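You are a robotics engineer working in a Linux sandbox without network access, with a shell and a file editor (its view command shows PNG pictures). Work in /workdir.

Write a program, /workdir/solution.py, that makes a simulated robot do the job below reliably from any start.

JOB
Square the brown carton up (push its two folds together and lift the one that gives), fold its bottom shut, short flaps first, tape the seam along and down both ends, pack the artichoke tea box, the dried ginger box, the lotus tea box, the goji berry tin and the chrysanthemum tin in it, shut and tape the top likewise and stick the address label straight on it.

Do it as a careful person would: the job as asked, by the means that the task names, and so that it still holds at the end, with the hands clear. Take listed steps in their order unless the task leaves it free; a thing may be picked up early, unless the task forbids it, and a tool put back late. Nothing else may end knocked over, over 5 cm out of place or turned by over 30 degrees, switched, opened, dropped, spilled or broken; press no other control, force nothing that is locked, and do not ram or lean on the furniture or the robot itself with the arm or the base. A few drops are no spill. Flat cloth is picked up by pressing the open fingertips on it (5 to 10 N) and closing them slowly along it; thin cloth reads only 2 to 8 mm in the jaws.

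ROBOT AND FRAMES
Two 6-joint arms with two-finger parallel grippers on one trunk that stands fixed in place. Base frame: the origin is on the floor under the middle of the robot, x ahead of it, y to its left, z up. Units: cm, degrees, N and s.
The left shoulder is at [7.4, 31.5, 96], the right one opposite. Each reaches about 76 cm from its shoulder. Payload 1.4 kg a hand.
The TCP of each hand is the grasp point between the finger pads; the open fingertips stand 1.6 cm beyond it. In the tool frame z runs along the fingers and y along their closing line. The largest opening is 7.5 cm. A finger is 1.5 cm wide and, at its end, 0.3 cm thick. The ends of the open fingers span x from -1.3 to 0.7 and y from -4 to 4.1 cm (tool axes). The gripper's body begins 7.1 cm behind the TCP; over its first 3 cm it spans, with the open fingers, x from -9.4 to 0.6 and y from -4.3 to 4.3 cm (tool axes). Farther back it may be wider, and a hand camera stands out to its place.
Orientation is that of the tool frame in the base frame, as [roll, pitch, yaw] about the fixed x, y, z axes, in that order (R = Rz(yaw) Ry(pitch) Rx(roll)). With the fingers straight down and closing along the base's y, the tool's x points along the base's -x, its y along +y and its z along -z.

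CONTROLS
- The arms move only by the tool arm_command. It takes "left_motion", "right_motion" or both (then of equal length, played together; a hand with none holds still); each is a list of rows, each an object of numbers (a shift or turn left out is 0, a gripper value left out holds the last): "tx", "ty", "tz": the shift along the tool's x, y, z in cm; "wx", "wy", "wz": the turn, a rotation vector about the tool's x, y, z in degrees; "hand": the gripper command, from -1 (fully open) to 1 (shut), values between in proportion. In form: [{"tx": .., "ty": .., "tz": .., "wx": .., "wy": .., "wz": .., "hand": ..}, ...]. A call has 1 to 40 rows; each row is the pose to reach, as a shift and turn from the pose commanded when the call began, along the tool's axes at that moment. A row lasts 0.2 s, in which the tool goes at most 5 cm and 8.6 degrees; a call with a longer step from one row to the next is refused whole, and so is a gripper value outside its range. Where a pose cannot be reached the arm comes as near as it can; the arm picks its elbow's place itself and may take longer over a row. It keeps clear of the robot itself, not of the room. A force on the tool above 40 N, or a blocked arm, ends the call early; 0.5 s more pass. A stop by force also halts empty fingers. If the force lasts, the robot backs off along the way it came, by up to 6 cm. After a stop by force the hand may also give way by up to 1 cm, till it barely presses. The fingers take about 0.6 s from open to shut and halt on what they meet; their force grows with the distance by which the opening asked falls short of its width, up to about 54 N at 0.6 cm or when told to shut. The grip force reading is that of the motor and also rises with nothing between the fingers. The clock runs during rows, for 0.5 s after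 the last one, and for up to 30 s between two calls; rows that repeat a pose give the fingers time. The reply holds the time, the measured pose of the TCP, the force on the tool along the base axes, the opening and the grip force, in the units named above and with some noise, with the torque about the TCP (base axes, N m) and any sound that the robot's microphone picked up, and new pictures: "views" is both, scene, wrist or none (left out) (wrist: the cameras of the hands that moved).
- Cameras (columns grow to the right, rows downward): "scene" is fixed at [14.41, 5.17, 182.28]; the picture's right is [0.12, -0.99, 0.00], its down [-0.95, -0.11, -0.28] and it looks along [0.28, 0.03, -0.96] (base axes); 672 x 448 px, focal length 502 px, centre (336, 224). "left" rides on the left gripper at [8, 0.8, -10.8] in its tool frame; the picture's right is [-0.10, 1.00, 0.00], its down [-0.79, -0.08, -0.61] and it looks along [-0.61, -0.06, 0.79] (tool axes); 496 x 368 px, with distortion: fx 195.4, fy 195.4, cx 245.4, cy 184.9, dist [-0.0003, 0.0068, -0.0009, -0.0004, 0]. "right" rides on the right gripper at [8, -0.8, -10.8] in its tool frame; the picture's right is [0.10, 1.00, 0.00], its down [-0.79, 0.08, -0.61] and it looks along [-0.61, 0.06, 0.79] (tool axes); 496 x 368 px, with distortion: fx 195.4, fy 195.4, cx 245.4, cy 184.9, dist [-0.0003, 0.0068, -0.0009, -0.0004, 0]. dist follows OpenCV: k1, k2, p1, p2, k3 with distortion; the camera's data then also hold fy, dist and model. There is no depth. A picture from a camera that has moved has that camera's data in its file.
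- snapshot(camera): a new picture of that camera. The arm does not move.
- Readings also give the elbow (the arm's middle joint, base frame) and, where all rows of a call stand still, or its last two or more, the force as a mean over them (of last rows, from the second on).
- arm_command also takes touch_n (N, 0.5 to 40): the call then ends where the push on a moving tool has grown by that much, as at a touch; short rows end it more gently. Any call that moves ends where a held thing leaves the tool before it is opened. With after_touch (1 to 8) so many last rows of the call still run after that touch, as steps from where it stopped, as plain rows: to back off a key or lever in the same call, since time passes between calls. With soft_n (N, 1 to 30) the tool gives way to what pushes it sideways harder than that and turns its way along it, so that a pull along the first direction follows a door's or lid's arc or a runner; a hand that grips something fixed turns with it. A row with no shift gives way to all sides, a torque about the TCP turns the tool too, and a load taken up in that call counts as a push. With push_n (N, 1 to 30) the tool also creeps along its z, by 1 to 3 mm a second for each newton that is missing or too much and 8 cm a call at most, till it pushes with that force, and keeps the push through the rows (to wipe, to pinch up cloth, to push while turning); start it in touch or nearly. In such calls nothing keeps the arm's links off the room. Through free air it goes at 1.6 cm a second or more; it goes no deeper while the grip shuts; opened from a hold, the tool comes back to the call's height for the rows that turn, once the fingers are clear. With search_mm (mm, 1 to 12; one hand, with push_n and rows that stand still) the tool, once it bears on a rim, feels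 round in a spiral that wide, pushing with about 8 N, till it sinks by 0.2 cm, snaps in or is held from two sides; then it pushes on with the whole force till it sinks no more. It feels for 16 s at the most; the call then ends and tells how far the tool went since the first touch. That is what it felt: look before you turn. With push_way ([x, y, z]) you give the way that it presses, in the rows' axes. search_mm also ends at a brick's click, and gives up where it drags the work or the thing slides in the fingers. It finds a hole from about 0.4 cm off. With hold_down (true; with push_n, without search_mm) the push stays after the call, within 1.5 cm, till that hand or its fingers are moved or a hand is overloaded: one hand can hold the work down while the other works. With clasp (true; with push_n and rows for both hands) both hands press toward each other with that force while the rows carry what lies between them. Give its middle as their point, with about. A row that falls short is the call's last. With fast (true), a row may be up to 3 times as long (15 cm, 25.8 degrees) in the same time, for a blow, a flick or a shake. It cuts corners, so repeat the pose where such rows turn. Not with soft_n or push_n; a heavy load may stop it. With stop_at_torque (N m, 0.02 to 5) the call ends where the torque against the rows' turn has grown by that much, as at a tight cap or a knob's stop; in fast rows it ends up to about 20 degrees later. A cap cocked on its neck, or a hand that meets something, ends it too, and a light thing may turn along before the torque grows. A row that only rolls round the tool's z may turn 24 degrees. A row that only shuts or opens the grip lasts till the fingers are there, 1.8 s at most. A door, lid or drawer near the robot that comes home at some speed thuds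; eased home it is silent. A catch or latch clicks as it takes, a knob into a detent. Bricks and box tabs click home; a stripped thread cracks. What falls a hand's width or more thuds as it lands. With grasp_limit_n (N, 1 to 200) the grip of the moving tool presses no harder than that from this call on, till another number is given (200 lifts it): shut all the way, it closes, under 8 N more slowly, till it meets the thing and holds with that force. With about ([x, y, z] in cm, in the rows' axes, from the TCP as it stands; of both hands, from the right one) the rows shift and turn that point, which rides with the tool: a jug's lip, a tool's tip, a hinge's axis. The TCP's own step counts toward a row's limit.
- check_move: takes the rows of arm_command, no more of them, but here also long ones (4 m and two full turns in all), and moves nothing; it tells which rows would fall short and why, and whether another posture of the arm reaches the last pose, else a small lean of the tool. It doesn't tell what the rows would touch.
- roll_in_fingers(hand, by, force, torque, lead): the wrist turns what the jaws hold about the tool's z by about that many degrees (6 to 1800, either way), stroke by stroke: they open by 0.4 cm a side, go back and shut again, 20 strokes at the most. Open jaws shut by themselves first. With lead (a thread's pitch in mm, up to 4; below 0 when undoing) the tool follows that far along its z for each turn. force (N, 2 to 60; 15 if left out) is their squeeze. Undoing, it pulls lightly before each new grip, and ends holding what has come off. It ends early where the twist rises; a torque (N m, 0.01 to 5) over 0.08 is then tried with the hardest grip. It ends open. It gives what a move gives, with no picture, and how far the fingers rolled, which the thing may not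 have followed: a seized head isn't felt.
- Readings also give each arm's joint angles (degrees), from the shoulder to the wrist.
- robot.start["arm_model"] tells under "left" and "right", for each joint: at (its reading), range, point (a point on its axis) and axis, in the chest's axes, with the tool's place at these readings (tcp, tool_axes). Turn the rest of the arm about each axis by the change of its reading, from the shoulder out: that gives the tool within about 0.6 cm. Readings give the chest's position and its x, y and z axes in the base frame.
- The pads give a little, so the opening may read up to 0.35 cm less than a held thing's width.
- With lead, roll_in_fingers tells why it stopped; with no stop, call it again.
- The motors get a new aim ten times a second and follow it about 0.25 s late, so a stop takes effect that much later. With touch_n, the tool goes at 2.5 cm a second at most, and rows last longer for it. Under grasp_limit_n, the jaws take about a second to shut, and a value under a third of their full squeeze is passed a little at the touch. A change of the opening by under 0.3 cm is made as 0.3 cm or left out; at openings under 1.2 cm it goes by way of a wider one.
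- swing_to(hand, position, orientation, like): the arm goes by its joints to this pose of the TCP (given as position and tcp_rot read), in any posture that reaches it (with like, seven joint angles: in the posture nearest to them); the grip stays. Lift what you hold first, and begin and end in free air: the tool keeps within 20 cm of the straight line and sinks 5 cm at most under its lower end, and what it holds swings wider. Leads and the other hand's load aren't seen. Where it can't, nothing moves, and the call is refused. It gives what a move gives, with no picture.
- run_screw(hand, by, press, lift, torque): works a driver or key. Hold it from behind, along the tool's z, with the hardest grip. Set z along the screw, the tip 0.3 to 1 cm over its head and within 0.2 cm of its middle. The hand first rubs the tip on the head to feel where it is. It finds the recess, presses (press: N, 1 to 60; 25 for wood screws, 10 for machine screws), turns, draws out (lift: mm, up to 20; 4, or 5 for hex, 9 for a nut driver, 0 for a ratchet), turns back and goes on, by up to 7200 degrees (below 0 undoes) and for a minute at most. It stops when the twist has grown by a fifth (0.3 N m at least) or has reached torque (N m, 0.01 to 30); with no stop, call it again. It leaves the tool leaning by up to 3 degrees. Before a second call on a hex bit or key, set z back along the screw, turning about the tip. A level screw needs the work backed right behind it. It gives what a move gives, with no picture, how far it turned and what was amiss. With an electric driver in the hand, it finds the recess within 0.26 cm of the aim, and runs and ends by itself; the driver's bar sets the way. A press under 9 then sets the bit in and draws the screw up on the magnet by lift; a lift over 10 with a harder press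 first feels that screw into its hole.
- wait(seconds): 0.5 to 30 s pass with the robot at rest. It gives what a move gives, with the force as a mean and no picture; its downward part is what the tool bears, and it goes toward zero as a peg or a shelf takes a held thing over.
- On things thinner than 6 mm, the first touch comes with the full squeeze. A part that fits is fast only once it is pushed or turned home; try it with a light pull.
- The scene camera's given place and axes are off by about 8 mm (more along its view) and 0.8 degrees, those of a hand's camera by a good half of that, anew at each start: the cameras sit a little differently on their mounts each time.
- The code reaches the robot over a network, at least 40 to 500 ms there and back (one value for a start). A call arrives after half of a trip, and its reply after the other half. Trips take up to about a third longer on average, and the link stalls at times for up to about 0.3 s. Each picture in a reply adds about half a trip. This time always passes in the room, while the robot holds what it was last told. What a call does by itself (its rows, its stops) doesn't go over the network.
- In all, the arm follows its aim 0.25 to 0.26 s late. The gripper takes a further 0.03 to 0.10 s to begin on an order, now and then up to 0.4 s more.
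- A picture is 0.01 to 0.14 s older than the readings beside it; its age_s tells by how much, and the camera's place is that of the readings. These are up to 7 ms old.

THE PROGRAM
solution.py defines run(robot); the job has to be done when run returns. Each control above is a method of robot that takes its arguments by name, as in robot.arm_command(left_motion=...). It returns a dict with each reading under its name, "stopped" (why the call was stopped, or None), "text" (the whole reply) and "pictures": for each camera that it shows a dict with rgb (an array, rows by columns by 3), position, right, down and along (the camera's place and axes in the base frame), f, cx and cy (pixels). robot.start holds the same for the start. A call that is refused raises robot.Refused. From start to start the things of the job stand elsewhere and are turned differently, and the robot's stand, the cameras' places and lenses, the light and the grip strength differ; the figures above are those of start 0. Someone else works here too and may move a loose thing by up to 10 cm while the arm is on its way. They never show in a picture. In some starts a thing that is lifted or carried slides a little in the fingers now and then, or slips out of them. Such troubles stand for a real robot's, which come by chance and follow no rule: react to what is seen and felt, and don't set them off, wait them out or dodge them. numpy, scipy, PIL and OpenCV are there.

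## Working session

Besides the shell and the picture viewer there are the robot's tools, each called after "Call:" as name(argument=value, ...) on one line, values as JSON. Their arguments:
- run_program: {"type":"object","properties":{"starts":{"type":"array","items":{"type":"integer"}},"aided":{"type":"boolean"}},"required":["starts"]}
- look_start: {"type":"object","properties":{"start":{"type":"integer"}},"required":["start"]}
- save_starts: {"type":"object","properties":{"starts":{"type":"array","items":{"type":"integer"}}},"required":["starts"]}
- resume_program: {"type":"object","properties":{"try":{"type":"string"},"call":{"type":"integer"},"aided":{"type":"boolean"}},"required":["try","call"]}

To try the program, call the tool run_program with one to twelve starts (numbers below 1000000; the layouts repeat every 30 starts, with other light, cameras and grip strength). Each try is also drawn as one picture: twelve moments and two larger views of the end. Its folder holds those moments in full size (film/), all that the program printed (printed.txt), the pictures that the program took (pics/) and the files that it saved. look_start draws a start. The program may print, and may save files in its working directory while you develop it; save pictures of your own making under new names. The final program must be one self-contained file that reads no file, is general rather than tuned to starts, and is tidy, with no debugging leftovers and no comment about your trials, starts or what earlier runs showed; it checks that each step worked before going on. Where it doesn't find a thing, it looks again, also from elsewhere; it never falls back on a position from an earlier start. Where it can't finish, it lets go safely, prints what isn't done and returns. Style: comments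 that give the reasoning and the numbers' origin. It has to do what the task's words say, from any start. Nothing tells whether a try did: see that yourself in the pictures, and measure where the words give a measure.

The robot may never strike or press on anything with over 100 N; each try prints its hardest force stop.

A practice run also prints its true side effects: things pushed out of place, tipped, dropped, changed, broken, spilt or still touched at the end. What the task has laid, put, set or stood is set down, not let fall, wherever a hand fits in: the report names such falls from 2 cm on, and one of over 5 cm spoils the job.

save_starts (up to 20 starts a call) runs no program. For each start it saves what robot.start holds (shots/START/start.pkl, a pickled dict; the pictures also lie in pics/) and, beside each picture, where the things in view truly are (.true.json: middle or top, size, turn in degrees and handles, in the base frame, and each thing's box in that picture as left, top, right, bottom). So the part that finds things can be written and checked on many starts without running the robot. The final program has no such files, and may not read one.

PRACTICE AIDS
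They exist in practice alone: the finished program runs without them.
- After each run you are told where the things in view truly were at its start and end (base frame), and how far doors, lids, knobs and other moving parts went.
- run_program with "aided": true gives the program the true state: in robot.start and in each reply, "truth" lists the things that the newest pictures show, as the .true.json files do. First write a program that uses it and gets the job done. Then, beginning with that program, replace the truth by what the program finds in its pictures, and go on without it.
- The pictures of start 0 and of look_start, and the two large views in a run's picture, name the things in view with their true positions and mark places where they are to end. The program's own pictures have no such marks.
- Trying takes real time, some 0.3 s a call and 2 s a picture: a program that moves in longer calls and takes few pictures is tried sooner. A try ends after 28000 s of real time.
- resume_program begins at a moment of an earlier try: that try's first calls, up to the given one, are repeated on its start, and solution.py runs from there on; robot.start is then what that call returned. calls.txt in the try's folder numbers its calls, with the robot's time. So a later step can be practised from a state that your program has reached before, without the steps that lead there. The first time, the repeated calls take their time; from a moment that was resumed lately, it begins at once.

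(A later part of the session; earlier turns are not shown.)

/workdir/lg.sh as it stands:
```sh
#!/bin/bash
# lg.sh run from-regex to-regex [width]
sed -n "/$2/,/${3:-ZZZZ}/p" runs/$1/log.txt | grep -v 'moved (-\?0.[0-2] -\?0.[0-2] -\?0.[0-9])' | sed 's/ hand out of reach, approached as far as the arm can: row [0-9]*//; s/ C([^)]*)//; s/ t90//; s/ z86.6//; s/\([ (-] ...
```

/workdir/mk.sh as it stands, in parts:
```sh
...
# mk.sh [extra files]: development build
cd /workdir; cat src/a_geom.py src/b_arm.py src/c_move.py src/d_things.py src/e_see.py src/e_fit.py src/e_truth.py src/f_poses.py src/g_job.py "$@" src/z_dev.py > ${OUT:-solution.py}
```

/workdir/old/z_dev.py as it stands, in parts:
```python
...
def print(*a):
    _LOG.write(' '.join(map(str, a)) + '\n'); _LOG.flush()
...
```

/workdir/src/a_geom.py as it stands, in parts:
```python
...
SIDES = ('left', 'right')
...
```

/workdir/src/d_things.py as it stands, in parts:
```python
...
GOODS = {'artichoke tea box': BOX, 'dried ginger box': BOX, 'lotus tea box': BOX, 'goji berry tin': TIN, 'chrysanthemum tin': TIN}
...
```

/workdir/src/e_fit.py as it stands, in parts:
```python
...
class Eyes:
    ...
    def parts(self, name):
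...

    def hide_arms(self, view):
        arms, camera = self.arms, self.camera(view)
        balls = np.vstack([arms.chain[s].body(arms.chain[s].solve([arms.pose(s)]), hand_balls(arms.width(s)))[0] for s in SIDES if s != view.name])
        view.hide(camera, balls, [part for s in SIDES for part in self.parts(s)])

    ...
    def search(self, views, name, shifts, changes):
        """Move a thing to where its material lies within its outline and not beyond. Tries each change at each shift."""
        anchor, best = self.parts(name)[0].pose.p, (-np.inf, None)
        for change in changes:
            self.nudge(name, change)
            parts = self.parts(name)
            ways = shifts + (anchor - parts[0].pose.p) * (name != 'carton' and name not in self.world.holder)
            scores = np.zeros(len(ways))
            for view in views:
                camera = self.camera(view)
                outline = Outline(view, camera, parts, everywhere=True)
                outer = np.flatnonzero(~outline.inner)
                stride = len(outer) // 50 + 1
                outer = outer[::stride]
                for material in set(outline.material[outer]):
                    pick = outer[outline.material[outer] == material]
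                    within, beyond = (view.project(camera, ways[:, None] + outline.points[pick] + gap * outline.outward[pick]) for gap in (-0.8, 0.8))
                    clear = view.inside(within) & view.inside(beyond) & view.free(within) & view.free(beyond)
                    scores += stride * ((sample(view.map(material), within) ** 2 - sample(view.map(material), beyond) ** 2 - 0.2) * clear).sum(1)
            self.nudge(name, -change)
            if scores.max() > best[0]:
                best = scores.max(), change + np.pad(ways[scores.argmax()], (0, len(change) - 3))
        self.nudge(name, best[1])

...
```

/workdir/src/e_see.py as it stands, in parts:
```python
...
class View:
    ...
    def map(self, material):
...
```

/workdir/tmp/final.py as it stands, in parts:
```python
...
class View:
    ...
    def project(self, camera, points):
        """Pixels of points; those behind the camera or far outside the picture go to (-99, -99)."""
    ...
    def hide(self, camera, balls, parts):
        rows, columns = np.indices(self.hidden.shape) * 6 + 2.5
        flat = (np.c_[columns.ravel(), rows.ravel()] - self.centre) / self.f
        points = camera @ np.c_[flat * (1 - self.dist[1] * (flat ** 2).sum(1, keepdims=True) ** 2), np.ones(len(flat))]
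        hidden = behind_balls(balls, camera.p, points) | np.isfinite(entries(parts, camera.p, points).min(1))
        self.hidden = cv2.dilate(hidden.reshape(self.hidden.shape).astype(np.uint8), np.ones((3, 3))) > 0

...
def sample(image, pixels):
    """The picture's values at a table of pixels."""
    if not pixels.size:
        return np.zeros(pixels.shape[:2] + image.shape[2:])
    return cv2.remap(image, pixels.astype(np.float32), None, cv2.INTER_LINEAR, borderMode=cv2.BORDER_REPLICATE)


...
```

View /workdir/tmp/a.png

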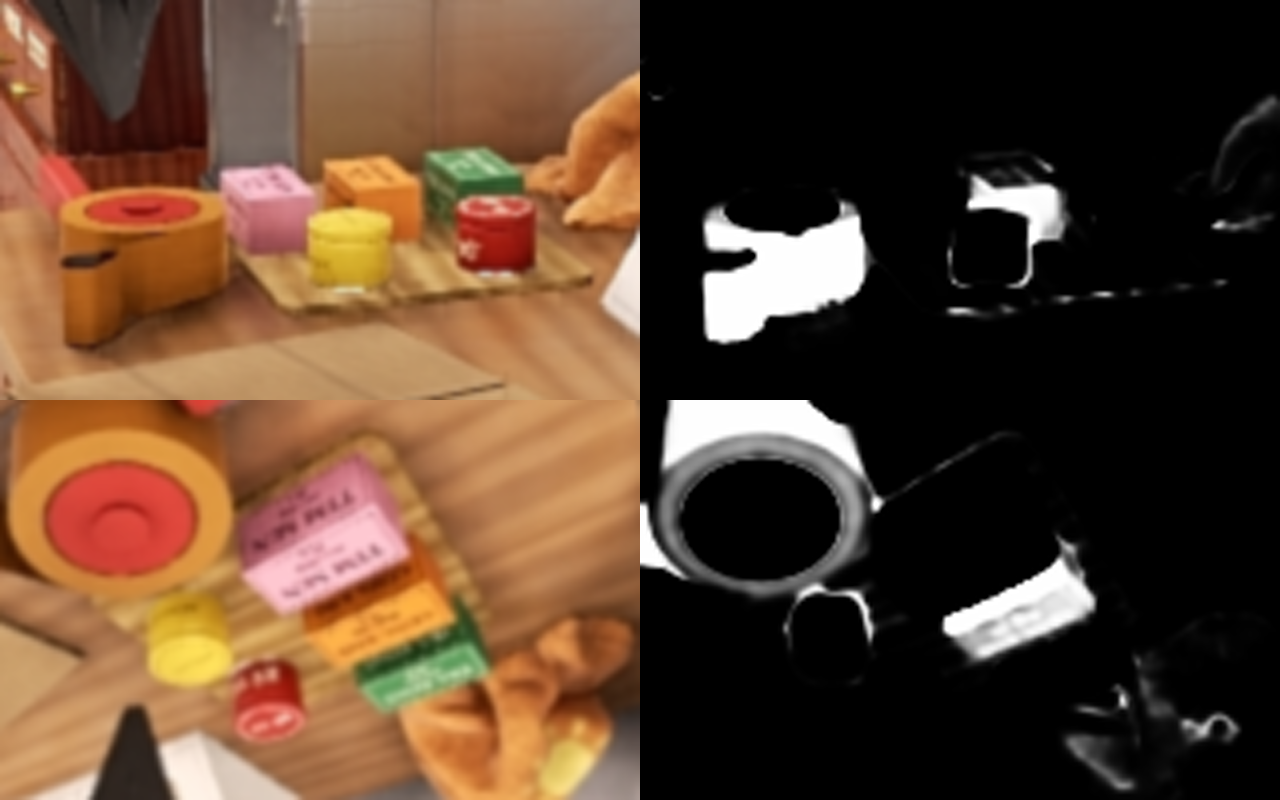

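```bash
cd /workdir; python3 - <<'E'
import re
p='src/e_fit.py'; s=open(p).read()
s=s.replace("""    def hide_arms(self, view):
        arms, camera = self.arms, self.camera(view)""","""    def hide_arms(self, view, *also):
        arms, camera = self.arms, self.camera(view)""")
s=s.replace("""        view.hide(camera, balls, [part for s in SIDES for part in self.parts(s)])""","""        view.hide(camera, balls, [part for name in (*SIDES, *also) for part in self.parts(name)])""")
s=s.replace("""        for view in views:
            camera = self.camera(view)
            pixels = view.project(camera, points)
            like = sample(view.map(part.material), pixels.reshape(65, -1, 2))""","""        for view in views:
            self.hide_arms(view, *['tape gun'] * (name in GOODS))  # its tape and its handle have the colours of two goods
            camera = self.camera(view)
            pixels = view.project(camera, points)
            like = sample(view.map(part.material), pixels.reshape(65, -1, 2))""")
open(p,'w').write(s)
E
(timeout 570 python3 tmp/sv.py '05[59]_*' '039_*' > tmp/o1.txt 2>&1 &  timeout 570 python3 tmp/sv.py '03[0-8]_*' '02*' > tmp/o2.txt 2>&1; wait); cat tmp/o1.txt tmp/o2.txt
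```

```text
059_start159 missing ['dried ginger box'] WRONG ['dried g (-0.3 3.7 14.9)']
36 surveys; lowest goods q [0.3  0.68 0.76 0.76 0.78 0.79 0.79 0.79 0.8  0.8  0.8  0.8 ]
5 surveys; lowest goods q [0.76 0.77 0.8  0.81 0.85]
```

```bash
cd /workdir; ./lg.sh 059_start160 "== 3" "== 4" | cut -c1-200; ./lg.sh 059_start152 "== 13" "== 14" | cut -c1-200
```

```text
== 3 folding the bottom shut: call 84, clock 120, cpu 23.4
88  see carton q0.71/339  (43.3 .4 -43.3) sh87 f[-1,3,-3,1] D(-.3 .6 1.3) bbf=-5
90 pinched |l(-.1 0 .4) w0.25 D(-.3 .7 1.3) bbf=-5
92 rolled right |l(.1 .3 .3) w0.25 D(-.5 1.2 3.5) bbf=-5 bw=95 rbf=38
99  see carton q0.72/345  (44.0 .2 -40.6) sh85 f[-1,1,-4,16] D(-.2 .4 .6) bbf=-5 bw=95 rbf=16
101 pinched |l(-.1 .1 .3) w0.25 D(-.2 .8 .6) bbf=-5 bw=95 rbf=16
103 rolled left |l(.0 .1 .3) w0.25 D(.0 1.0 2.5) bbf=-5 lbf=40 bw=97 rbf=16
110  see carton q0.69/291  (44.2 -.2 -42.2) sh83 f[-3,17,-5,15] D(-.2 .4 1.2) bbf=-5 lbf=17 bw=96 rbf=16
114  see carton q0.73/297  (44.0 -.2 -42.4) sh83 f[-2,17,-5,17] D(-.1 .6 1.4) bbf=-5 lbf=17 bw=96 rbf=16
116 pinched |l(-.1 0 .1) w0.25 D(-.1 .8 1.4) bbf=-5 lbf=17 bw=97 rbf=17
123  see carton q0.76/273  (43.6 .4 -46.7) sh87 f[-2,18,-3,15] D(-.2 .6 1.7) bbf=-5 lbf=17 rbf=16
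127  see carton q0.68/299  (43.7 .5 -46.0) sh87 f[-3,17,-5,16] D(-.2 .5 1.0) bbf=-5 lbf=17 rbf=16
129 pinched |l(0 -.1 .3) w0.25 D(-.3 .6 1.0) bbf=-5 lbf=17 rbf=16
136  see carton q0.65/294  (45.0 -.2 -46.5) sh88 f[-3,17,-5,16] D(-.3 .5 1.5) bbf=-5 lbf=17 rbf=16
140  see carton q0.75/280  (44.9 -.2 -46.4) sh87 f[-2,18,-4,16] D(-.2 .5 1.4) bbf=-5 lbf=17 rbf=16
142 pinched |l(0 -.1 .4) w0.25 D(-.2 .6 1.4) bbf=-5 lbf=17 rbf=16
   >> 146  left (row 7: the arm can't take that pose from this posture; short by 1.9 cm and .0 degrees)
   >> 147  left (row 1: the arm can't take that pose from this posture; short by 4.1 cm and .0 degrees)
   >> 152  left (row 2: the arm can't take that pose from this posture; short by 1.2 cm and .0 degrees)
   >> 153  left (row 1: the arm can't take that pose from this posture; short by 3.1 cm and .0 degrees)
   >> 158  left (row 2: the arm can't take that pose from this posture; short by 1.1 cm and .0 degrees)
   >> 160  left (row 1: the arm can't take that pose from this posture; short by 2.9 cm and 1.0 degrees)
TROUBLE an arm cannot get where it has to go
171  see carton q0.70/364 0/3 (45.0 -.3 -45.7) sh87 f[-3,18,-4,16] D(-.3 .4 .7) bbf=-5 lbf=17 rbf=16
175  see carton q0.66/295  (45.1 -.2 -45.5) sh87 f[-3,16,-3,15] D(-.3 .4 .5) bbf=-5 lbf=17 rbf=16
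179  see carton q0.71/278  (45.0 -.2 -45.9) sh87 f[-2,18,-3,16] D(-.2 .5 .9) bbf=-5 lbf=17 rbf=16
181 pinched |l(-.1 0 .4) w0.25 D(-.3 .5 .9) bbf=-5 lbf=17 rbf=16
188  see carton q0.68/274  (45.1 -.4 -45.8) sh87 f[-2,18,-4,17] D(-.3 .5 .8) bbf=-5 lbf=17 rbf=16
190 pinched |l(.0 0 .1) w0.25 D(-.3 .7 .8) bbf=-5 lbf=17 rbf=17
197  see carton q0.70/268  (45.0 .0 -47.6) sh89 f[-2,18,-3,17] D(-.2 .5 1.6) bbf=-5 lbf=17 rbf=16
   >> 198  left (row 8: the arm can't take that pose from this posture; short by 2.5 cm and .0 degrees)
   >> 199  left (row 1: the arm can't take that pose from this posture; short by 3.1 cm and .0 degrees)
   >> 204  left (row 2: the arm can't take that pose from this posture; short by 1.2 cm and .0 degrees)
   >> 205  left (row 1: joint 4 at its end (1 is at the shoulder); short by 3.1 cm and .0 degrees)
   >> 210  left (row 2: the arm can't take that pose from this posture; short by 1.0 cm and .0 degrees)
   >> 211  left (row 1: the arm can't take that pose from this posture; short by 2.9 cm and .0 degrees)
TROUBLE an arm cannot get where it has to go
222  see carton q0.71/368 1/3 (45.1 .0 -47.1) sh89 f[-3,18,-4,16] D(-.3 .5 1.1) bbf=-5 lbf=17 rbf=16
226  see carton q0.72/283  (45.0 .1 -46.7) sh89 f[-3,16,-5,16] D(-.2 .4 .7) bbf=-5 lbf=17 rbf=16
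   >> 227  left (row 7: the arm can't take that pose from this posture; short by .6 cm and 3.0 degrees)
   >> 228  left (row 1: the arm can't take that pose from this posture; short by 1.0 cm and 5.0 degrees)
   >> 233  left (row 1: the arm can't take that pose from this posture; short by .8 cm and .0 degrees)
238  see carton q0.70/445  (45.0 .0 -46.8) sh88 f[-3,17,-5,16] D(-.2 .5 .8) bbf=-5 lbf=17 rbf=16
240 short45 |l(-.7 .3 -.1) |r(.1 -.2 -.1) D(-.3 .4 .8) bbf=-5 lbf=44 rbf=45 (4.2 4.1)
241 short85 |l(-.6 .3 -.3) |r(.1 -.2 .2) D(-.3 .4 .8) bbf=-5 lbf=92 rbf=85 (3.9 4.3)
242 short126 |l(-.7 .5 .4) |r(.0 -.3 .0) D(-.3 .4 .8) bbf=-5 lbf=128 rbf=132 (3.9 4.1)
249  see carton q0.72/340 1/3 (44.9 .2 -46.5) sh89 f[-2,66,-6,67] D(-.1 .3 .5) bbf=-5 lbf=66 rbf=68
252 pinched |l(0 -.1 2.0) |r(.1 0 .3) w0.25 D(.0 .7 -.5) bbf=-5 lbf=88 rbf=78
253 rolled near |l(-.2 -.3 1.4) |r(.2 .1 .1) w0.25 D(.0 .6 .5) bbf=-5 fbf=38 lbf=93 rbf=84
255 rolled near |l(.1 -.2 .4) |r(.6 .3 -.1) w0.25 D(.5 .8 .5) bbf=-5 fbf=58 lbf=88 rbf=87
257 unrolled |l(.1 -.2 .4) |r(.4 -.1 -.2) w3.22 D(.6 .6 .5) bbf=-5 fbf=66 rbf=88
258 near90 |l(.1 -.2 .4) |r(-.3 -.1 -.1) w3.20 D(.5 .5 .5) bbf=-5 6.5
264  see carton q0.78/342 1/4 (45.6 -.1 -46.5) sh88 f[90,90,-6,90] D(-.2 .3 .5) bbf=-5
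266 pinched |l(-.4 -.4 .5) |r(0 -.1 .1) w0.25 D(-.1 .3 .5) bbf=-6
267 rolled far |l(-.4 -.4 .5) |r(-.4 .1 .1) w0.25 D(-.5 .4 .5) bbf=60
269 unrolled |l(-.4 -.4 .5) |r(-.2 -.1 -.1) w3.22 D(-.7 .3 .5) bbf=68
270 far90 |l(-.4 -.4 .5) |r(.3 .1 .3) w3.20 D(-.6 .4 .5)  6.5
274  see carton q0.82/265 0/4 (45.3 .3 -45.5) sh88 f[90,90,90,90] D(-.1 .4 -.5) 
== 4 taping the bottom: call 275, clock 349, cpu 52.0
== 13 taping the top: call 364, clock 652, cpu 78.0
grasp gun [0 0 0] ease 5.1, 5.3
367  see tape g q0.95/196  (28.6 16.6 76.9 -90.2) D(1.4 -1.1 .0 -1.8)
368 round |l(.1 .0 .2) w5.02 |r(-.1 0 .3) w3.19 D(1.3 -.8 -3.0)  tape gun
370  see tape g q0.91/162  (28.7 16.6 76.9 -89.8) D(1.3 -1.0 .0 -2.2)
377  see carton q0.80/225  (39.3 2.6 -26.8) sh90 f[90,90,90,90] D(1.3 -.6 -3.2) 
377  see tape g q0.75/104  slid(.1 .0 .1 0 -.9 .2)
   >> 378  heard: rip
   >> 379  heard: rip, rip, snap
383  see carton q0.82/203 0/4 (39.4 3.0 -26.6) sh89 f[90,90,90,90] D(1.4 -1.1 -3.4) 
387  see carton q0.86/179  (39.5 3.2 -27.0) sh89 f[90,90,90,90] D(1.4 -1.3 -3.0) 
387  see tape g q0.71/87  slid(.0 .0 .2 -.2 -.6 .7)
   >> 389 stopped in row 40 (left hand): the arm was blocked; the commanded pose is now the measured one heard: rip, rip, rip
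389 ran right |l(.0 .0 .0) w2.17 |r(.0 .0 .0) D(1.4 -1.3 -2.9)  (-.2 -9.9 1.4)
   >> 390  heard: snap
TROUBLE the roller has left its way
400  see tape g q0.94/197  (29.9 16.4 76.9 -86.7) D(1.2 -1.0 .0 -2.3)
406  see carton q0.70/273  (39.6 3.1 -27.3) sh89 f[90,90,90,90] D(1.2 -1.3 -2.7) 
410  see carton q0.78/314 1/4 (39.6 3.1 -27.2) sh88 f[90,90,90,90] D(1.2 -1.3 -2.8) 
  tail right 999889888998888
414  see carton q0.80/339 1/4 (39.5 3.1 -27.1) sh88 f[90,90,90,90] D(1.3 -1.3 -2.9) 
  tail left 000000004988899
tape 7000003777750000067777 000000 888998
grasp gun [0 0 0] ease 5.2, 5.3
420  see tape g q0.94/201  (29.9 16.4 76.9 -86.4) D(1.2 -1.1 .0 -2.6)
421 round |l(.1 0 .3) w4.96 D(1.4 -1.3 -2.8)  tape gun
423  see tape g q0.88/158  (30.0 16.4 76.9 -86.0) D(1.2 -1.0 .0 -3.0)
430  see carton q0.83/183  (39.5 3.2 -27.2) sh88 f[90,90,90,90] D(1.4 -1.3 -2.8) 
430  see tape g q0.75/89  slid(-.2 0 .1 -.2 -.6 .4)
   >> 432 stopped in row 40 (left hand): the arm was blocked; the commanded pose is now the measured one heard: rip, rip, rip
432 ran right |l(.0 .0 .0) w2.17 |r(.0 .0 .0) D(1.4 -1.3 -2.8)  (-.1 -10.0 1.7)
   >> 433  heard: snap
TROUBLE the roller has left its way
443  see tape g q0.94/194  (29.7 16.0 76.9 -86.8) D(1.4 -1.1 .0 -2.2)
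449  see carton q0.70/274  (39.5 3.1 -27.2) sh88 f[90,90,90,90] D(1.3 -1.3 -2.8) 
453  see carton q0.73/320 0/4 (39.5 3.1 -27.3) sh88 f[90,90,90,90] D(1.3 -1.3 -2.7) 
  tail right 999999988888888
457  see carton q0.79/328 1/4 (39.5 3.1 -27.3) sh88 f[90,90,90,90] D(1.3 -1.3 -2.7) 
  tail left 000000003998989
tape 7000003777750000077777 000000 998999
grasp gun [0 0 0] ease 5.2, 5.2
463  see tape g q0.94/197  (29.7 16.0 76.9 -86.6) D(1.4 -1.1 .0 -2.4)
464 round |l(.1 .0 .2) w4.99 D(1.3 -1.3 -2.7)  tape gun
466  see tape g q0.90/156  (29.7 16.0 76.9 -86.4) D(1.4 -1.1 .0 -2.6)
473  see carton q0.82/183  (39.5 3.1 -27.1) sh89 f[90,90,90,90] D(1.3 -1.3 -2.9) 
473  see tape g q0.74/86  slid(0 0 .1 -.2 -.4 .3)
   >> 475 stopped in row 40 (left hand): the arm was blocked; the commanded pose is now the measured one heard: rip, rip, rip
475 ran right |l(.0 .0 .0) w2.17 |r(.0 .0 .0) D(1.3 -1.3 -2.9)  (-.3 -10.0 1.7)
   >> 476  heard: snap
TROUBLE the roller has left its way
486  see tape g q0.94/196  (29.6 16.2 76.9 -87.0) D(1.4 -1.1 .0 -2.0)
492  see carton q0.70/275  (39.5 3.1 -27.3) sh88 f[90,90,90,90] D(1.3 -1.4 -2.7) 
496  see carton q0.76/286 0/4 (39.5 3.1 -27.5) sh88 f[90,90,90,90] D(1.3 -1.4 -2.5) 
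  tail right 999999999999998
500  see carton q0.78/309 1/4 (39.5 3.1 -27.2) sh89 f[90,90,90,90] D(1.4 -1.4 -2.8) 
  tail left 000000002887988
tape 8000002877750000077777 000000 999999
grasp gun [0 0 0] ease 5.2, 5.2
506  see tape g q0.93/199  (29.6 16.2 76.9 -86.8) D(1.4 -1.2 .0 -2.2)
507 round |l(.1 .0 .2) w4.96 D(1.4 -1.4 -2.7)  tape gun
509  see tape g q0.90/157  (29.6 16.2 76.9 -86.6) D(1.4 -1.2 .0 -2.4)
516  see carton q0.82/182  (39.5 3.2 -27.3) sh89 f[90,90,90,90] D(1.4 -1.4 -2.7) 
516  see tape g q0.75/85  slid(-.1 .0 .2 -.1 -.2 .3)
   >> 518  heard: rip, rip
   >> 519  heard: rip
519 ran right |l(-.2 -.1 .1) w2.17 |r(.3 -.1 .0) D(1.4 -1.4 -2.7)  (-.1 -10.0 1.5)
   >> 521  heard: rip, rip, rip, rip, rip
521 ran top |l(.0 .3 0) w2.17 |r(0 -.1 .0) D(1.4 -1.4 -2.7)  (.2 8.8 1.0)
   >> 523  heard: rip, rip, snap, rip, snap
524 ran left |l(.1 .3 0) w2.17 |r(.3 .1 0) D(1.4 -1.4 -2.7)  (-15.9 6.3 6.0)
532  see tape g q0.94/192  (29.5 16.1 76.9 -87.0) D(1.4 -1.2 .0 -2.0)
536  see carton q0.75/297 0/4 (39.5 3.1 -27.5) sh88 f[90,90,90,90] D(1.4 -1.4 -2.5) 
  tail right 877777898888999
540  see carton q0.79/366 1/4 (39.4 3.1 -27.5) sh88 f[90,90,90,90] D(1.4 -1.4 -2.5) 
  tail left 988987988788888
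tape 7777777777777788777777 978897 887689
== 14 sticking the label on: call 541, clock 1025, cpu 116.5
```

```bash
cd /workdir; sed -n 385,410p src/g_job.py; sed -n 499,660p src/g_job.py; sed -n 60,154p src/f_poses.py
```

```text
    # ------------------------------------------------------------ turning the carton

    def ease_to_work(self, places, upright):
        """For all that is done to the standing carton."""
        carton = Carton(Pose(), lying=False, shear=90)
        carton.flaps['lower', 'near'] = 90 * upright
        rim, shut, gun = carton.rim, hand_balls(0), np.vstack([hand_balls(2.2), np.c_[GUN_GRIP.inv() @ GUN_BALLS[:, :3], GUN_BALLS[:, 3]]])
        edge = rim.inv() @ Pose(-(WIDE / 2 + CARD) * X)
        over, ahead = hanging(rim.p[2])
        stood = [edge @ lifting(90, 87, along, reach=rim.p[2]) + X for along in (4.5, 9.5)] + [edge @ lifting(over, 87, reach=rim.p[2]) + (ahead, 0, 3)]
        taping = [(gun_over(*station[:4]) @ GUN_GRIP).pushing(GUN_WEIGHT * Z) for station in (*TAPE_RIGHT[1:3], *TAPE_LEFT[2:4], TAPE_LEFT[6], TAPE_LEFT[-2])]
        hands = [('left', shut, [folding_short('left', 0, off=2), holding_short(9.5), holding_long(), rolling('left', 40), rolling('right', 0, 4)]),
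                 ('right', shut, [folding_short('right', 0, off=2), rolling('near', 0, 4), rolling('near', 60), rolling('far', 0, 4), rolling('far', 60),
                                  pressing('near'), pressing('far'), bracing('top', 3), bracing('left', 3)] + stood)]
        if upright:
            hands.append(('left', shut, [packing(slot, up) for slot in SLOTS['box'] + SLOTS['tin'] for up in (0, 5, OVER_FLAPS)]))
        else:
            hands += [(s, shut, [rim.inv() @ laying_down(Pose(), Pose())[0] @ clasping(s, off=2)]) for s in SIDES]
        swept = np.vstack([carton.points(), beads((-10.5, -11, 3), (-10.5, 11, 3), 0, 5), beads((10, -11, 10), (10, 11, 10), 0, 5)])  # as it swings
        corners = [(-8.5, -4, 0), (0, -12, 0), (8.5, -12, 0)]  # the nearest corner may stand over the table's edge
        with_gun = self.ease_at(places, [('left', gun, [rim @ p for p in taping])], swept, without=['tape gun', *(GOODS if upright else ())])
        others = self.ease_at(places, [(s, b, [rim @ p for p in poses]) for s, b, poses in hands], swept, corners)
        # At the right end the arms come near each other. The robot judges that by their aims, and wants 4.7 cm between these balls.
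        bodies = [self.arms.chain[s].body(self.arms.chain[s].solve(self.arms.aims(s, [place @ rim @ pose for place in places])), balls)
                  for s, balls, pose in (('left', shut, taping[1]), ('right', shut, bracing('right', 0, 10)))]
        return np.min([with_gun, others, gap_between(*bodies) - 4.7], axis=0)
    def flap(self, wall):
        return self.carton.flaps['upper', wall]

    def fold_shut(self):
        """Ends with the right hand holding both long flaps down."""
        self.taped = False
        if min(self.flap('left'), self.flap('right')) < 50 and max(self.flap('near'), self.flap('far')) < 18:
            self.fold_short_flaps()
        self.fold_long_flaps()

    def pinch(self, side, wall):
        """From over a flap's edge."""
        self.arms.move(**{side: [self.carton.rim_at(wall) @ rolling(wall, self.flap(wall), back) for back in (4, 0)]}, speed=7)
        if not 0.1 < self.arms.grip(side, 0) < 0.8:
            raise Trouble('the %s flap is not between the fingers' % wall)
        show(self, 'pinched')  #D

    def roll(self, side, wall, angle, force=0):
        """Turn a pinched flap in. At the end the hand takes up so much of its spring."""
        poses = [rolling(wall, a, force=-3 * Z) for a in np.linspace(self.flap(wall), angle, 5)[1:]]
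        if force:
            poses[-1] = rolling(wall, angle, force=-force * flap_normal(wall, angle))
        self.arms.try_move(**{side: [self.carton.rim_at(wall) @ pose for pose in poses]}, speed=6, spin=24)
        self.carton.set_flaps(angle, wall)
        show(self, 'rolled ' + wall)  #D

    def lag(self, side):
        """How far a fingertip has stayed behind, in the carton's axes."""
        return (self.arms.tip(side) - self.arms.goal[side] @ TIP) @ self.carton.rim.R

    def over_short(self, wall):
        self.approach(dict(left=4, right=0), left=self.carton.rim_at(wall) @ rolling(wall, self.flap(wall), 5), right=REST['right'])

    def let_short_go(self, wall, rim, angle):
        self.arms.grip('left', 2.5)
        self.arms.move(left=rim @ rolling(wall, angle, 4.5), speed=10)

    def crease(self, wall):
        self.over_short(wall)
        self.pinch('left', wall)
        self.carton.place = self.site  # the flap is a handle by which to put it back where there is most room
        rim = self.carton.rim_at(wall)
        self.arms.try_move(left=rim @ rolling(wall, self.flap(wall)), speed=5, spin=15)
        self.roll('left', wall, 40)
        self.arms.move(left=[rim @ rolling(wall, angle) for angle in (31, 22)], speed=8, spin=30)
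        self.let_short_go(wall, rim, 22)
        self.carton.set_flaps(18, wall)

    def true_up(self):
        """Open at both ends, the carton keeps any shear that it gets, and at 4 degrees the short flaps
        catch on the long ones. One end is moved across, which turns the long walls about the other."""
        wall = 'left'
        for _ in range(3):
            self.over_short(wall)
            if abs(self.carton.shear - 90) < 1.5:
                return
            was, wall = wall, min(SIDES, key=lambda wall: self.trued(wall).gap(self.site)[0])
            if wall != was:
                self.over_short(wall)
            angle, askew = self.flap(wall), (90 - self.carton.shear) * OUT[wall][1]
            self.pinch('left', wall)
            rim = self.carton.rim_at(wall) @ Pose((LONG * sin(askew) + 0.5 * np.sign(askew)) * X)  # the flap and the arm give by 0.5 cm first
            self.arms.try_move(left=rim @ rolling(wall, angle), speed=4)
            self.let_short_go(wall, rim, angle)
            self.world.carton = self.carton.copy(place=self.trued(wall), shear=90)

    def trued(self, wall):
        """Where the carton will stand once this end has been moved across."""
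        askew = 90 - self.carton.shear
        return self.carton.place @ Pose(OUT[wall][1] * LONG / 2 * sin(askew) * X, turn(-askew * Z))

    def fold_short_flaps(self):
        """Crease each in the fingers: pushed, a new crease shoves the light carton away. Then push both
        at once, so that the pushes cancel, and well past flat: they spring back by two fifths."""
        arms = self.arms
        for wall in ('right', 'left'):
            if self.flap(wall) < 11 or self.flap(wall) < 42 and self.carton.place.gap(self.site)[0] > 2.5:
                self.crease(wall)
        if not self.carton.shut and self.flap('left') < 42:
            self.true_up()
        self.approach(SHUT, **{s: self.carton.rim @ folding_short(s, self.flap(s), off=3.5) for s in SIDES})
        rim, angle, force = self.carton.rim, {s: self.flap(s) for s in SIDES}, dict.fromkeys(SIDES, 4.0)
        arms.move(**{s: [rim @ folding_short(s, angle[s], off=off) for off in (1.2, -0.2)] for s in SIDES}, speed=5)
        for stage in (45, 85, 126):
            for _ in range(3):
                ways = {s: np.linspace(angle[s], max(angle[s], stage), 3)[1:] for s in SIDES}
                arms.try_move(**{s: [rim @ folding_short(s, a, force[s]) for a in ways[s]] for s in SIDES}, speed=7)
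                angle = {s: ways[s][-1] for s in SIDES}
                lags = {s: self.lag(s) @ flap_normal(s, angle[s]) for s in SIDES}
                force = {s: float(np.clip(force[s] + 1.3 * lags[s], 2, 10)) for s in SIDES}  # the arms give 1 cm to 1.3 N
                show(self, 'short%d' % stage, f1(force.values()))  #D
                if max(norm(self.lag(s)) for s in SIDES) > 2.5:
                    raise Trouble('a short flap jams')
                if max(lags.values()) < 0.7:
                    break
        arms.move(**{s: [rim @ folding_short(s, 100, force[s] / 2), rim @ folding_short(s, 70), rim @ folding_short(s, 60, off=2),
                         rim @ folding_short(s, 60, off=2) + 6 * Z] for s in SIDES}, speed=10)
        self.carton.set_flaps(66, 'left', 'right')

    def fold_long_flaps(self):
        """A long flap jams on short flaps that stand up, so the left hand holds those down
        until the near flap lies on them, and then the near flap until the far one is down too."""
        arms, force = self.arms, 6.5
        if self.flap('near') < 36:
            self.approach(dict(left=7.5, right=4), SIDES, left=self.carton.rim @ holding_short(10), right=self.carton.rim @ rolling('near', self.flap('near'), 5))
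            if min(self.flap('left'), self.flap('right')) < 45:
                raise Trouble('a short flap has not folded')
            rim = self.carton.rim
            arms.try_move(left=[rim @ holding_short(4), rim @ holding_short(0, 2.5)], speed=7)
            self.pinch('right', 'near')
            self.roll('right', 'near', 40)
            film(self)  #D
            arms.move(left=[rim @ holding_short(2), rim @ holding_short(7)], speed=12)
            self.turn_down('near', force)
        else:
            self.approach(dict(left=0, right=BOTH), left=self.carton.rim @ holding_long(12), right=self.carton.rim @ pressing('near', self.flap('near')) + 5 * Z)
            rim = self.carton.rim
        force = self.press_home('near', force)
        arms.move(left=[rim @ holding_long(5), rim @ holding_long(1.5)], opening=dict(left=0), speed=12)
        arms.try_move(left=[rim @ holding_long(), rim @ holding_long(0, force + 1)], speed=5)
        far = self.flap('far')
        arms.move(right=[rim @ pressing('near'), rim @ pressing('near') + 9 * Z,
                         rim @ (rolling('far', far, 5) if far < 36 else pressing('far', far) + 4 * Z)], opening=dict(right=4 if far < 36 else BOTH), speed=12)
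        self.carton.set_flaps(90, 'left', 'right', 'near')
        self.see(scan=['near'])
        if self.flap('near') < 72:
            raise Trouble('the near flap has come up again')
        if far < 36:
            self.pinch('right', 'far')
            self.turn_down('far', force)
        self.press_home('far', force)
        arms.try_move(left=[rim @ holding_long(), rim @ holding_long(8)], right=self.carton.rim @ pressing('far', 90, 11), speed=8)
        self.carton.set_flaps(90, *OUT)
        self.see(scan=['near', 'far'])
        if min(self.flap('near'), self.flap('far')) < 72:
            raise Trouble('the long flaps are not held down')
        self.carton.set_flaps(90, *OUT)
        self.flaps_held = True

    def turn_down(self, wall, force):
        """The hand cannot turn all the way with a pinched flap. From 60 degrees on a push no longer shoves
        the carton, so there it opens and turns back, which brings the inner finger out from under the flap."""
        self.roll('right', wall, 60, 0.8 * force)
        for angle, hand, opening in ((60, 32, 1.8), (66, 0, BOTH)):
            self.arms.try_move(right=self.carton.rim @ rolling(wall, angle, 0, -force * flap_normal(wall, angle), hand, opening), opening=dict(right=opening))
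        self.carton.set_flaps(66, wall)
        film(self); show(self, 'unrolled')  #D

    def press_home(self, wall, force):
        """Gives the force that it took."""
        start = self.flap(wall)
        way = [(angle, np.interp(angle, (46, 66), (0.3, 1))) for angle in np.linspace(start, 90, 4)]
        for _ in range(3):
            self.arms.try_move(right=[self.carton.rim @ pressing(wall, angle, share * force) for angle, share in way], speed=6)
            lag, way = self.lag('right')[2], way[-1:]
            show(self, wall + '90', '%.1f' % force)  #D
            if lag < 0.4:
                break
            force = min(force + 0.8 + 1.3 * lag, 11)
        if abs(lag) > 1.2:  # it jams, or the finger has slipped off
            raise Trouble('the %s flap does not go down' % wall)
        return force


BOTH = 3.2  # the opening with which one hand holds both long flaps


def rolling(wall, angle, back=0, force=(0, 0, 0), hand=None, opening=CARD):
    """A hand that pinches a flap and turns with it, so that nothing shoves the carton: the left one for the
    short flaps, the right one from the end for the long flaps (low for the near one, to pass the end of the
    far one). If it turns less than the flap (hand), it is open and only its outer finger bears on the flap."""
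    hand = angle if hand is None else hand
    if wall in ('near', 'far'):
        upright, along = tool(90, 66 if wall == 'near' else 55), -(8 + back / 2) * Y
    else:
        upright, along = tool(0, 33), (1 - back / 2) * X
    face = on_flap(wall, angle, 5.7 + back, CARD / 2 + 0.3 * sin(angle - hand))
    return tips(face - opening / 2 * flap_normal(wall, hand) + along, turn(hand * np.cross(OUT[wall], Z)) @ upright, force)


def pressing(wall, angle=90, force=0):
    return rolling(wall, angle, 0, -force * flap_normal(wall, angle), 0, BOTH)


def holding_long(up=0, force=0, x=-2.2):
    """The shut left hand on a folded long flap, as a rule the near one."""
    return tips((x, 3, 0.45 + up), tool(0, 50), -force * Z)


# The right hand holds the carton against the gun by friction. Near a corner it would be a mere pivot, so it presses
# as nearly in line with the roller as there is room for, and pushes a little against it: (x, y, push along y).
BRACES = dict(right=(3.8, -7.5, -2), top=(5.5, -8, 0), left=(0.5, -7, 3))


def bracing(stretch, up=0, force=0):
    """The shut hand comes from the far side of the seam, spun so that its wedge points away from the gun."""
    x, y, against = BRACES[stretch]
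    return tips((x, y, 0.35 + up), tool(116, 70, 0, 45), (0, against * bool(force), -force))


GUN_GRIP = Pose([-18.5, 3.1, -1], frame([sin(10), 0, -cos(10)], -Y))  # the left hand in the gun's axes


def gun_over(x, y, z, lean):
    """The gun with its roller over the seam (rim axes); it lays tape toward +y, and the handle leans that way.
    Once level it also rolls a little, which keeps the hand off the table and the wrist off its stop."""
    along = -Z * cos(lean) - Y * sin(lean)
    return Pose([x, y, z], turn(7 * (lean >= 90) * Y) @ np.column_stack([along, np.cross(-X, along), -X]))


TOP, END = CARD / 2 + ROLLER_R, LONG / 2 + CARD + ROLLER_R  # the roller's middle on the top and on an end wall
TAIL = -5.5  # how far the tape goes down each end, as on the instruction board
# The roller's way as (x, y, z, lean, push along y, push down, speed). So soft an arm cannot press round a corner, so the
# roller takes both in the air. It leans over the right corner as far as its side plate allows and lies level for the left end.
# The tape takes only within 1.2 cm of the seam's line, and the push on the left end bends the arm sideways by 0.9: hence x.
TAPE_RIGHT = [(0.3, -LONG / 2, TOP + 2.5, 12, 0, 0, 16), (0.3, -END - 2, TOP + 1.5, 8, 0, 0, 10), (0.3, -END - 2, TAIL + 1, 8, 0, 0, 12),
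              (0.3, -END, TAIL + 1, 8, 0, 0, 3), (0.3, -END, TAIL + 1, 8, 5.5, 0, 4), (0.3, -END, -0.8, 8, 5.5, 0, 4),
              (0.3, 0.6 - END, TOP + 1.2, 8, 0, 0, 5), (0.3, -10.4, TOP + 1, 10, 0, 0, 6), (0.3, -10, TOP, 10, 0, 6, 5)]
TAPE_TOP = [(0.2, -5, TOP, 12, 1, 6, 5), (0.1, 2, TOP, 22, 1, 6, 6), (0, 5, TOP, 36, 1, 6, 8), (0, 8, TOP, 52, 0.5, 6, 8)]
TAPE_LEFT = [(0.2, 9, TOP, 68, 0, 5, 8), (0.4, 10, TOP, 78, 0, 0, 8), (0.8, END + 1.2, TOP, 90, 0, 0, 8), (0.9, END + 1.2, -1.6, 94, 0, 0, 8),
             (0.9, END, -1.6, 94, -6.5, 0, 5), (0.9, END, TAIL + 0.4, 92, -6.5, 1.5, 4), (0.9, END, TAIL + 0.2, 92, -6.5, 1.5, 0.5),
             (0.9, END + 2, TAIL + 0.7, 90, 0, 0, 8), (0, END + 3, 7, 45, 0, 0, 16)]
SIDESTEPS = (0, 0.7, -0.7)  # if the tape has not taken, the next strip runs a little to one side, then to the other


def aloft(hand):
    """Held level, the gun bends the wrist by 8 degrees, and at the end of a call the robot may take
    that for a blocked arm. So in free air the hand dips (rim axes), which shortens the gun's lever by a third."""
    return Pose(hand.p - [6, 0, 3], turn(35 * Y) @ hand.R)


CLASPS = dict(left=(1, 38, 25, 45), right=(-1, 40, 60, 120))


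def clasping(side, force=0, off=0):
    """A fingertip against an end wall, seen from the point midway between the hands. The rest
    of the hand stays beyond the wall's plane, so that the carton can turn past it."""
    sign, lean, swing, spin = CLASPS[side]
    back = vec(-cos(swing), 0, sin(swing))
    R = frame(-sign * Y * sin(lean) - back * cos(lean), np.cross(back, Y)) @ turn(spin * Z)
    return tips(sign * (LONG / 2 + CARD + 0.3 + off) * Y, R, -sign * force * Y)


# The clasp lies this far from the far wall and over the table: level with the carton's centre of
# gravity and 4.5 cm on this side of it, so that the lifted carton tips away by its own weight.
CLASP_BACK, CLASP_UP = 12.4, 11.6


def laying_down(start, end):
    """The point between the hands while they lift the standing carton, tip it and let it down on its far wall."""
    first = start @ Pose([WIDE / 2 + CARD - CLASP_BACK, 0, CLASP_UP])
    foot = end @ Pose(-(HIGH / 2 + FLAP) * X)
    arc = [foot @ Pose(turn(tilt * Y) @ vec(-CLASP_BACK, 0, CLASP_UP) + up * Z, turn(hands * Y))
           for tilt, hands, up in ((35, 42, 2.4), (45, 44, 0.6), (55, 44, 0), (67, 44, 0), (79, 44, 0), (90, 44, 0))]
    middle = first.toward(arc[0], 0.4)
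    return [first, first + 1.5 * Z, middle + (arc[0].p[2] - 1.5 - middle.p[2]) * Z] + arc
```

```bash
cd /workdir; python3 - <<'E'
import json
for run,ns in (('059_start160',list(range(144,162))+[226,227,228,229,232,233,234,235,239,240]),('059_start152',(388,389,431,432,517,518,519))):
    for l in open('runs/%s/dat.jsonl'%run):
        d=json.loads(l)
        if d.get('n') in ns and 'r' in d and d['control']!='snapshot':
            r=d['r']; print(d['n'],d['control'][:5],r['clock'],r['left_joint angles'],r['left_position'],r['left_wrist_force'])
E
sed -n 389p runs/059_start152/calls.txt | cut -c1-300
```

```text
144 arm_c 187.2 [41.6, 23.9, 0.0, 80.1, 40.6, 71.6, 4.9] [37.95, -5.84, 98.69] [0.8, -0.7, 0.6]
145 arm_c 188.4 [39.5, 20.2, 0.0, 76.5, 50.4, 70.9, 3.1] [37.1, -3.01, 102.19] [0.1, 1.0, -1.1]
146 arm_c 190.5 [13.8, 57.2, 0.0, 17.7, 83.9, 56.6, -20.9] [53.14, 10.36, 100.32] [-2.8, 0.3, 0.1]
147 arm_c 191.3 [13.7, 58.2, 0.0, 15.2, 84.8, 56.6, -20.9] [53.33, 10.38, 100.61] [-0.8, 0.5, 0.0]
148 arm_c 192.8 [13.1, 31.9, 0.0, 62.3, 65.1, 56.5, -21.5] [47.91, 12.2, 100.45] [6.2, -0.8, 2.9]
149 arm_c 194.1 [13.1, 31.9, 0.0, 62.2, 65.1, 56.5, -21.5] [47.9, 12.18, 100.42] [2.9, -0.4, 1.1]
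150 swing 194.9 [13.0, 34.9, 0.0, 58.2, 65.1, 56.5, -21.6] [49.33, 11.95, 100.24] [-5.3, 0.5, -2.2]
151 swing 195.9 [13.0, 34.8, 0.0, 58.3, 65.1, 56.5, -21.6] [49.33, 11.96, 100.27] [-2.4, 0.3, -1.6]
152 arm_c 196.9 [13.3, 56.7, 0.0, 20.4, 80.8, 56.3, -21.4] [53.9, 10.55, 99.78] [-3.1, 0.6, -0.6]
153 arm_c 197.7 [13.2, 57.4, 0.0, 18.2, 81.9, 56.3, -21.4] [54.01, 10.68, 100.06] [1.6, -0.8, -0.2]
154 arm_c 199.1 [12.5, 33.4, 0.0, 63.0, 62.5, 56.2, -21.9] [48.87, 12.4, 99.17] [6.5, 0.0, 3.2]
155 arm_c 200.1 [12.4, 33.4, 0.0, 63.0, 62.5, 56.2, -21.9] [48.91, 12.45, 99.14] [2.7, -0.6, 0.4]
156 swing 201.0 [12.5, 35.4, 0.0, 58.4, 63.7, 56.2, -21.9] [50.01, 12.17, 99.93] [-4.4, -0.2, -1.8]
157 swing 201.9 [12.4, 35.3, 0.0, 58.4, 63.7, 56.2, -21.9] [50.02, 12.21, 99.95] [-2.8, 0.5, -1.6]
158 arm_c 203.0 [13.0, 57.4, 0.0, 19.5, 81.4, 56.1, -21.3] [54.0, 10.77, 99.59] [-5.4, 1.4, -0.8]
159 arm_c 203.8 [13.0, 57.4, 0.0, 19.3, 81.5, 56.1, -21.3] [54.03, 10.77, 99.68] [-2.2, 1.2, -0.1]
160 arm_c 204.7 [13.0, 57.6, 0.0, 18.4, 81.7, 56.1, -21.3] [54.09, 10.74, 99.86] [-0.4, 0.4, 0.0]
161 arm_c 206.1 [12.1, 33.8, 0.0, 62.9, 62.3, 55.9, -22.2] [49.14, 12.62, 98.92] [5.7, -1.1, 2.8]
227 arm_c 278.9 [14.1, 58.4, 0.0, 17.2, 80.9, 60.4, -19.7] [54.66, 10.59, 99.35] [-3.1, 1.0, -0.3]
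228 arm_c 279.9 [13.9, 58.3, 0.0, 17.8, 80.4, 59.4, -19.3] [54.68, 10.5, 99.34] [3.0, -1.0, -1.5]
229 arm_c 281.1 [13.6, 34.3, 0.0, 62.3, 59.6, 60.6, -20.1] [50.31, 12.2, 98.62] [9.1, -2.8, 2.3]
232 swing 284.1 [13.3, 35.8, 0.0, 58.5, 61.7, 59.3, -20.1] [50.75, 12.04, 99.33] [-2.4, -0.3, -1.5]
233 arm_c 285.0 [13.2, 58.9, 0.0, 17.8, 81.1, 58.0, -19.2] [54.52, 10.82, 98.91] [-3.5, 0.6, -1.3]
234 arm_c 285.9 [13.3, 59.1, 0.0, 17.4, 81.4, 58.0, -19.2] [54.49, 10.77, 98.94] [-1.1, -0.3, -0.9]
235 arm_c 286.7 [13.3, 59.1, 0.0, 17.4, 81.4, 58.0, -19.2] [54.5, 10.77, 98.94] [0.6, -0.2, -0.4]
239 arm_c 290.0 [16.6, 42.8, 0.0, 50.7, 62.5, 59.2, -16.1] [51.77, 8.58, 97.79] [2.3, -0.4, 0.2]
240 arm_c 291.6 [19.6, 36.7, 0.0, 63.0, 53.8, 62.8, -13.9] [50.17, 7.18, 96.77] [7.1, 0.9, 4.6]
388 arm_c 699.3 [47.6, -6.2, 0.0, 100.8, 33.5, 99.9, 25.5] [34.06, 0.68, 108.23] [0.0, -0.5, -3.7]
389 arm_c 708.6 [61.4, -1.9, 0.0, 124.1, -26.4, 118.7, 16.8] [34.56, -8.1, 107.96] [-0.9, -0.8, -0.1]
431 arm_c 787.9 [47.1, -6.9, 0.0, 102.7, 32.9, 101.2, 23.4] [34.37, 1.65, 107.52] [-0.2, 1.8, -5.7]
432 arm_c 797.2 [61.8, -1.8, 0.0, 124.7, -27.5, 119.2, 16.5] [34.4, -8.17, 107.81] [0.1, 0.1, -0.9]
517 arm_c 961.8 [47.5, -6.5, 0.0, 102.5, 32.8, 101.3, 23.6] [34.31, 1.39, 107.46] [1.5, 0.3, -3.0]
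518 arm_c 970.6 [62.0, -2.2, 0.0, 125.0, -28.2, 119.6, 16.0] [34.35, -8.01, 108.13] [0.7, -0.2, -4.6]
519 arm_c 972.3 [61.5, -2.3, 0.0, 125.9, -29.2, 118.4, 16.3] [34.38, -7.97, 107.88] [-0.2, -1.5, 3.1]
389 708.6 s arm_command
```

```bash
cd /workdir; sed -n 38,60p src/f_poses.py; sed -n 412,447p src/g_job.py; for r in runs/05[59]_*; do echo -n "${r#runs/} "; python3 - $r <<'E'
import sys,re,json
L=open(sys.argv[1]+'/log.txt').read()
o=[]
for k in (2,6):
    m=re.search(r'== %d .*?(?=== %d )'%(k,k+1),L,re.S)
    if m: o.append(re.findall(r'place (\(.*?\)) ease (\S+)',m[0])[:1])
R={}
for l in open(sys.argv[1]+'/dat.jsonl'):
    d=json.loads(l)
    if 'r' in d: R[d['n']]=d['r']['clock']
t=[(round(R[int(n)]-R[int(n)-1],1),round(R[int(n)-1]-R[int(n)-2],1)) for n in re.findall(r'(\d+) ran right',L)]
print(o,t, len(re.findall("can't take|at its end",L)))
E
done
```

```text
    return tips(point, frame(vec(cos(hand), 0, -sin(hand)) * cos(30) + Y * sin(30), -vec(sin(hand), 0, cos(hand))))


def hanging(reach):
    """How the carton is lifted clear: the tilt at which the hand is right over the edge, and how far beyond the edge's
    final place that should be. Once clear it swings to 75 degrees, which takes the edge back toward the robot."""
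    return math.degrees(math.atan2(reach, WIDE + 1.5 * CARD)), 0.75 * (WIDE * sin(75) - reach * cos(75))


def folding_short(side, angle, force=0, off=0):
    """A shut hand pushing a short flap (rim axes). Deeper in, it pushes nearer the hinge."""
    lean = 21 - angle / 11
    R = turn(-lean * X) @ tool(0, 33) if side == 'left' else turn(lean * X) @ tool(90, 20)
    along = max(4.6, 5.8 - 0.65 * (angle / 90) ** 2)
    return tips(on_flap(side, angle, along, 0.5 + off), R, -force * flap_normal(side, angle))


def holding_short(up=0, force=0):
    """The open left hand leans so that one fingertip presses the right flap down and the flank
    of the other the left flap. That spans 9.8 cm, and the gap between the flaps is 7.2."""
    R = turn(-25 * X) @ tool(0, 32)
    return Pose(vec(3.2, -5, up - 0.4) - R @ vec(0, -4.05, 1.6), R).pushing(-force * Z)

    def stand_bottom_up(self):
        self.stand_up(False)

    def stand_upright(self):
        self.stand_up(True)

    def stand_up(self, upright):
        """Lift the lying carton by its upper flap till it hangs, and set it down on its far end."""
        if not self.carton.lying:
            return
        if abs(self.carton.shear - 90) > 12:
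            self.square()
        arms = self.arms
        place = self.site = self.best_place(lambda places: self.ease_to_work(places, upright), spot(42, 1, -37), (2, 2, 4))[0]
        beyond = HIGH / 2 + (CARD / 2 if upright else FLAP)
        reach = beyond + HIGH / 2
        self.approach(dict(right=5), left=REST['left'], right=self.carton.place @ Pose(beyond * X) @ lifting(0, 0, 10.5, 30, reach) + 2 * Z)
        self.maybe = [self.carton.copy(), self.carton.copy(place=place @ Pose(-(WIDE / 2 + beyond) * X)), self.carton.copy(place=place, lying=False)]
        start, end = self.carton.place @ Pose(beyond * X), place @ Pose(-(WIDE / 2 + CARD - 0.6) * X)
        arms.move(right=start @ lifting(0, 0, 4.3, 30, reach), speed=8)
        arms.move(right=start @ lifting(0, 15, 4.3, 30, reach), opening=dict(right=2), speed=8)
        arms.move(right=start @ lifting(0, 30, reach=reach), opening=dict(right=0), rest=3)
        show(self, 'pinch')  #D
        if not 0.1 < arms.width('right') < 0.8:
            raise Trouble('the flap is not between the fingers')
        arms.try_move(right=self.way_up(start, end, reach), speed=10, spin=(40, 40, 40, 40, 20), rest=3)
        show(self, 'hang', 'red tape gun')  #D
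        arms.try_move(right=[(end @ lifting(tilt, 87, reach=reach)).pushing(-1.5 * Z) for tilt in (73, 81, 90)], speed=8)
        show(self, 'down')  #D
        arms.try_move(right=end @ lifting(90, 87, reach=reach), opening=dict(right=2.5), rest=3)
        arms.move(right=end @ lifting(90, 87, 9.5, reach=reach), speed=10)
        self.carton.place, self.carton.lying = place, False
        self.see(others=self.maybe)
        if self.carton.lying:
            raise Trouble('the carton has not stood up')

055_start123 055_start133 055_start134 055_start137 055_start141 055_start142 055_start143 055_start144 055_start146 055_start147 055_start148 055_start389 059_start151 059_start152 059_start154 059_start155 059_start156 059_start157 059_start158 059_start159 059_start160 059_start161 059_start162 059_start173 Traceback (most recent call last):
  File "<stdin>", line 10, in <module>
KeyError: 'clock'
Traceback (most recent call last):
  File "<stdin>", line 10, in <module>
KeyError: 'clock'
Traceback (most recent call last):
  File "<stdin>", line 10, in <module>
KeyError: 'clock'
Traceback (most recent call last):
  File "<stdin>", line 10, in <module>
KeyError: 'clock'
Traceback (most recent call last):
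  File "<stdin>", line 10, in <module>
KeyError: 'clock'
Traceback (most recent call last):
  File "<stdin>", line 10, in <module>
KeyError: 'clock'
Traceback (most recent call last):
  File "<stdin>", line 10, in <module>
KeyError: 'clock'
Traceback (most recent call last):
  File "<stdin>", line 10, in <module>
KeyError: 'clock'
Traceback (most recent call last):
  File "<stdin>", line 10, in <module>
KeyError: 'clock'
Traceback (most recent call last):
  File "<stdin>", line 10, in <module>
KeyError: 'clock'
Traceback (most recent call last):
  File "<stdin>", line 10, in <module>
KeyError: 'clock'
Traceback (most recent call last):
  File "<stdin>", line 10, in <module>
KeyError: 'clock'
Traceback (most recent call last):
  File "<stdin>", line 10, in <module>
KeyError: 'clock'
Traceback (most recent call last):
  File "<stdin>", line 10, in <module>
KeyError: 'clock'
Traceback (most recent call last):
  File "<stdin>", line 10, in <module>
KeyError: 'clock'
Traceback (most recent call last):
  File "<stdin>", line 10, in <module>
KeyError: 'clock'
Traceback (most recent call last):
  File "<stdin>", line 10, in <module>
KeyError: 'clock'
Traceback (most recent call last):
  File "<stdin>", line 10, in <module>
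KeyError: 'clock'
Traceback (most recent call last):
  File "<stdin>", line 10, in <module>
KeyError: 'clock'
Traceback (most recent call last):
  File "<stdin>", line 10, in <module>
KeyError: 'clock'
Traceback (most recent call last):
  File "<stdin>", line 10, in <module>
KeyError: 'clock'
Traceback (most recent call last):
  File "<stdin>", line 10, in <module>
KeyError: 'clock'
Traceback (most recent call last):
  File "<stdin>", line 10, in <module>
KeyError: 'clock'
Traceback (most recent call last):
  File "<stdin>", line 10, in <module>
KeyError: 'clock'
```

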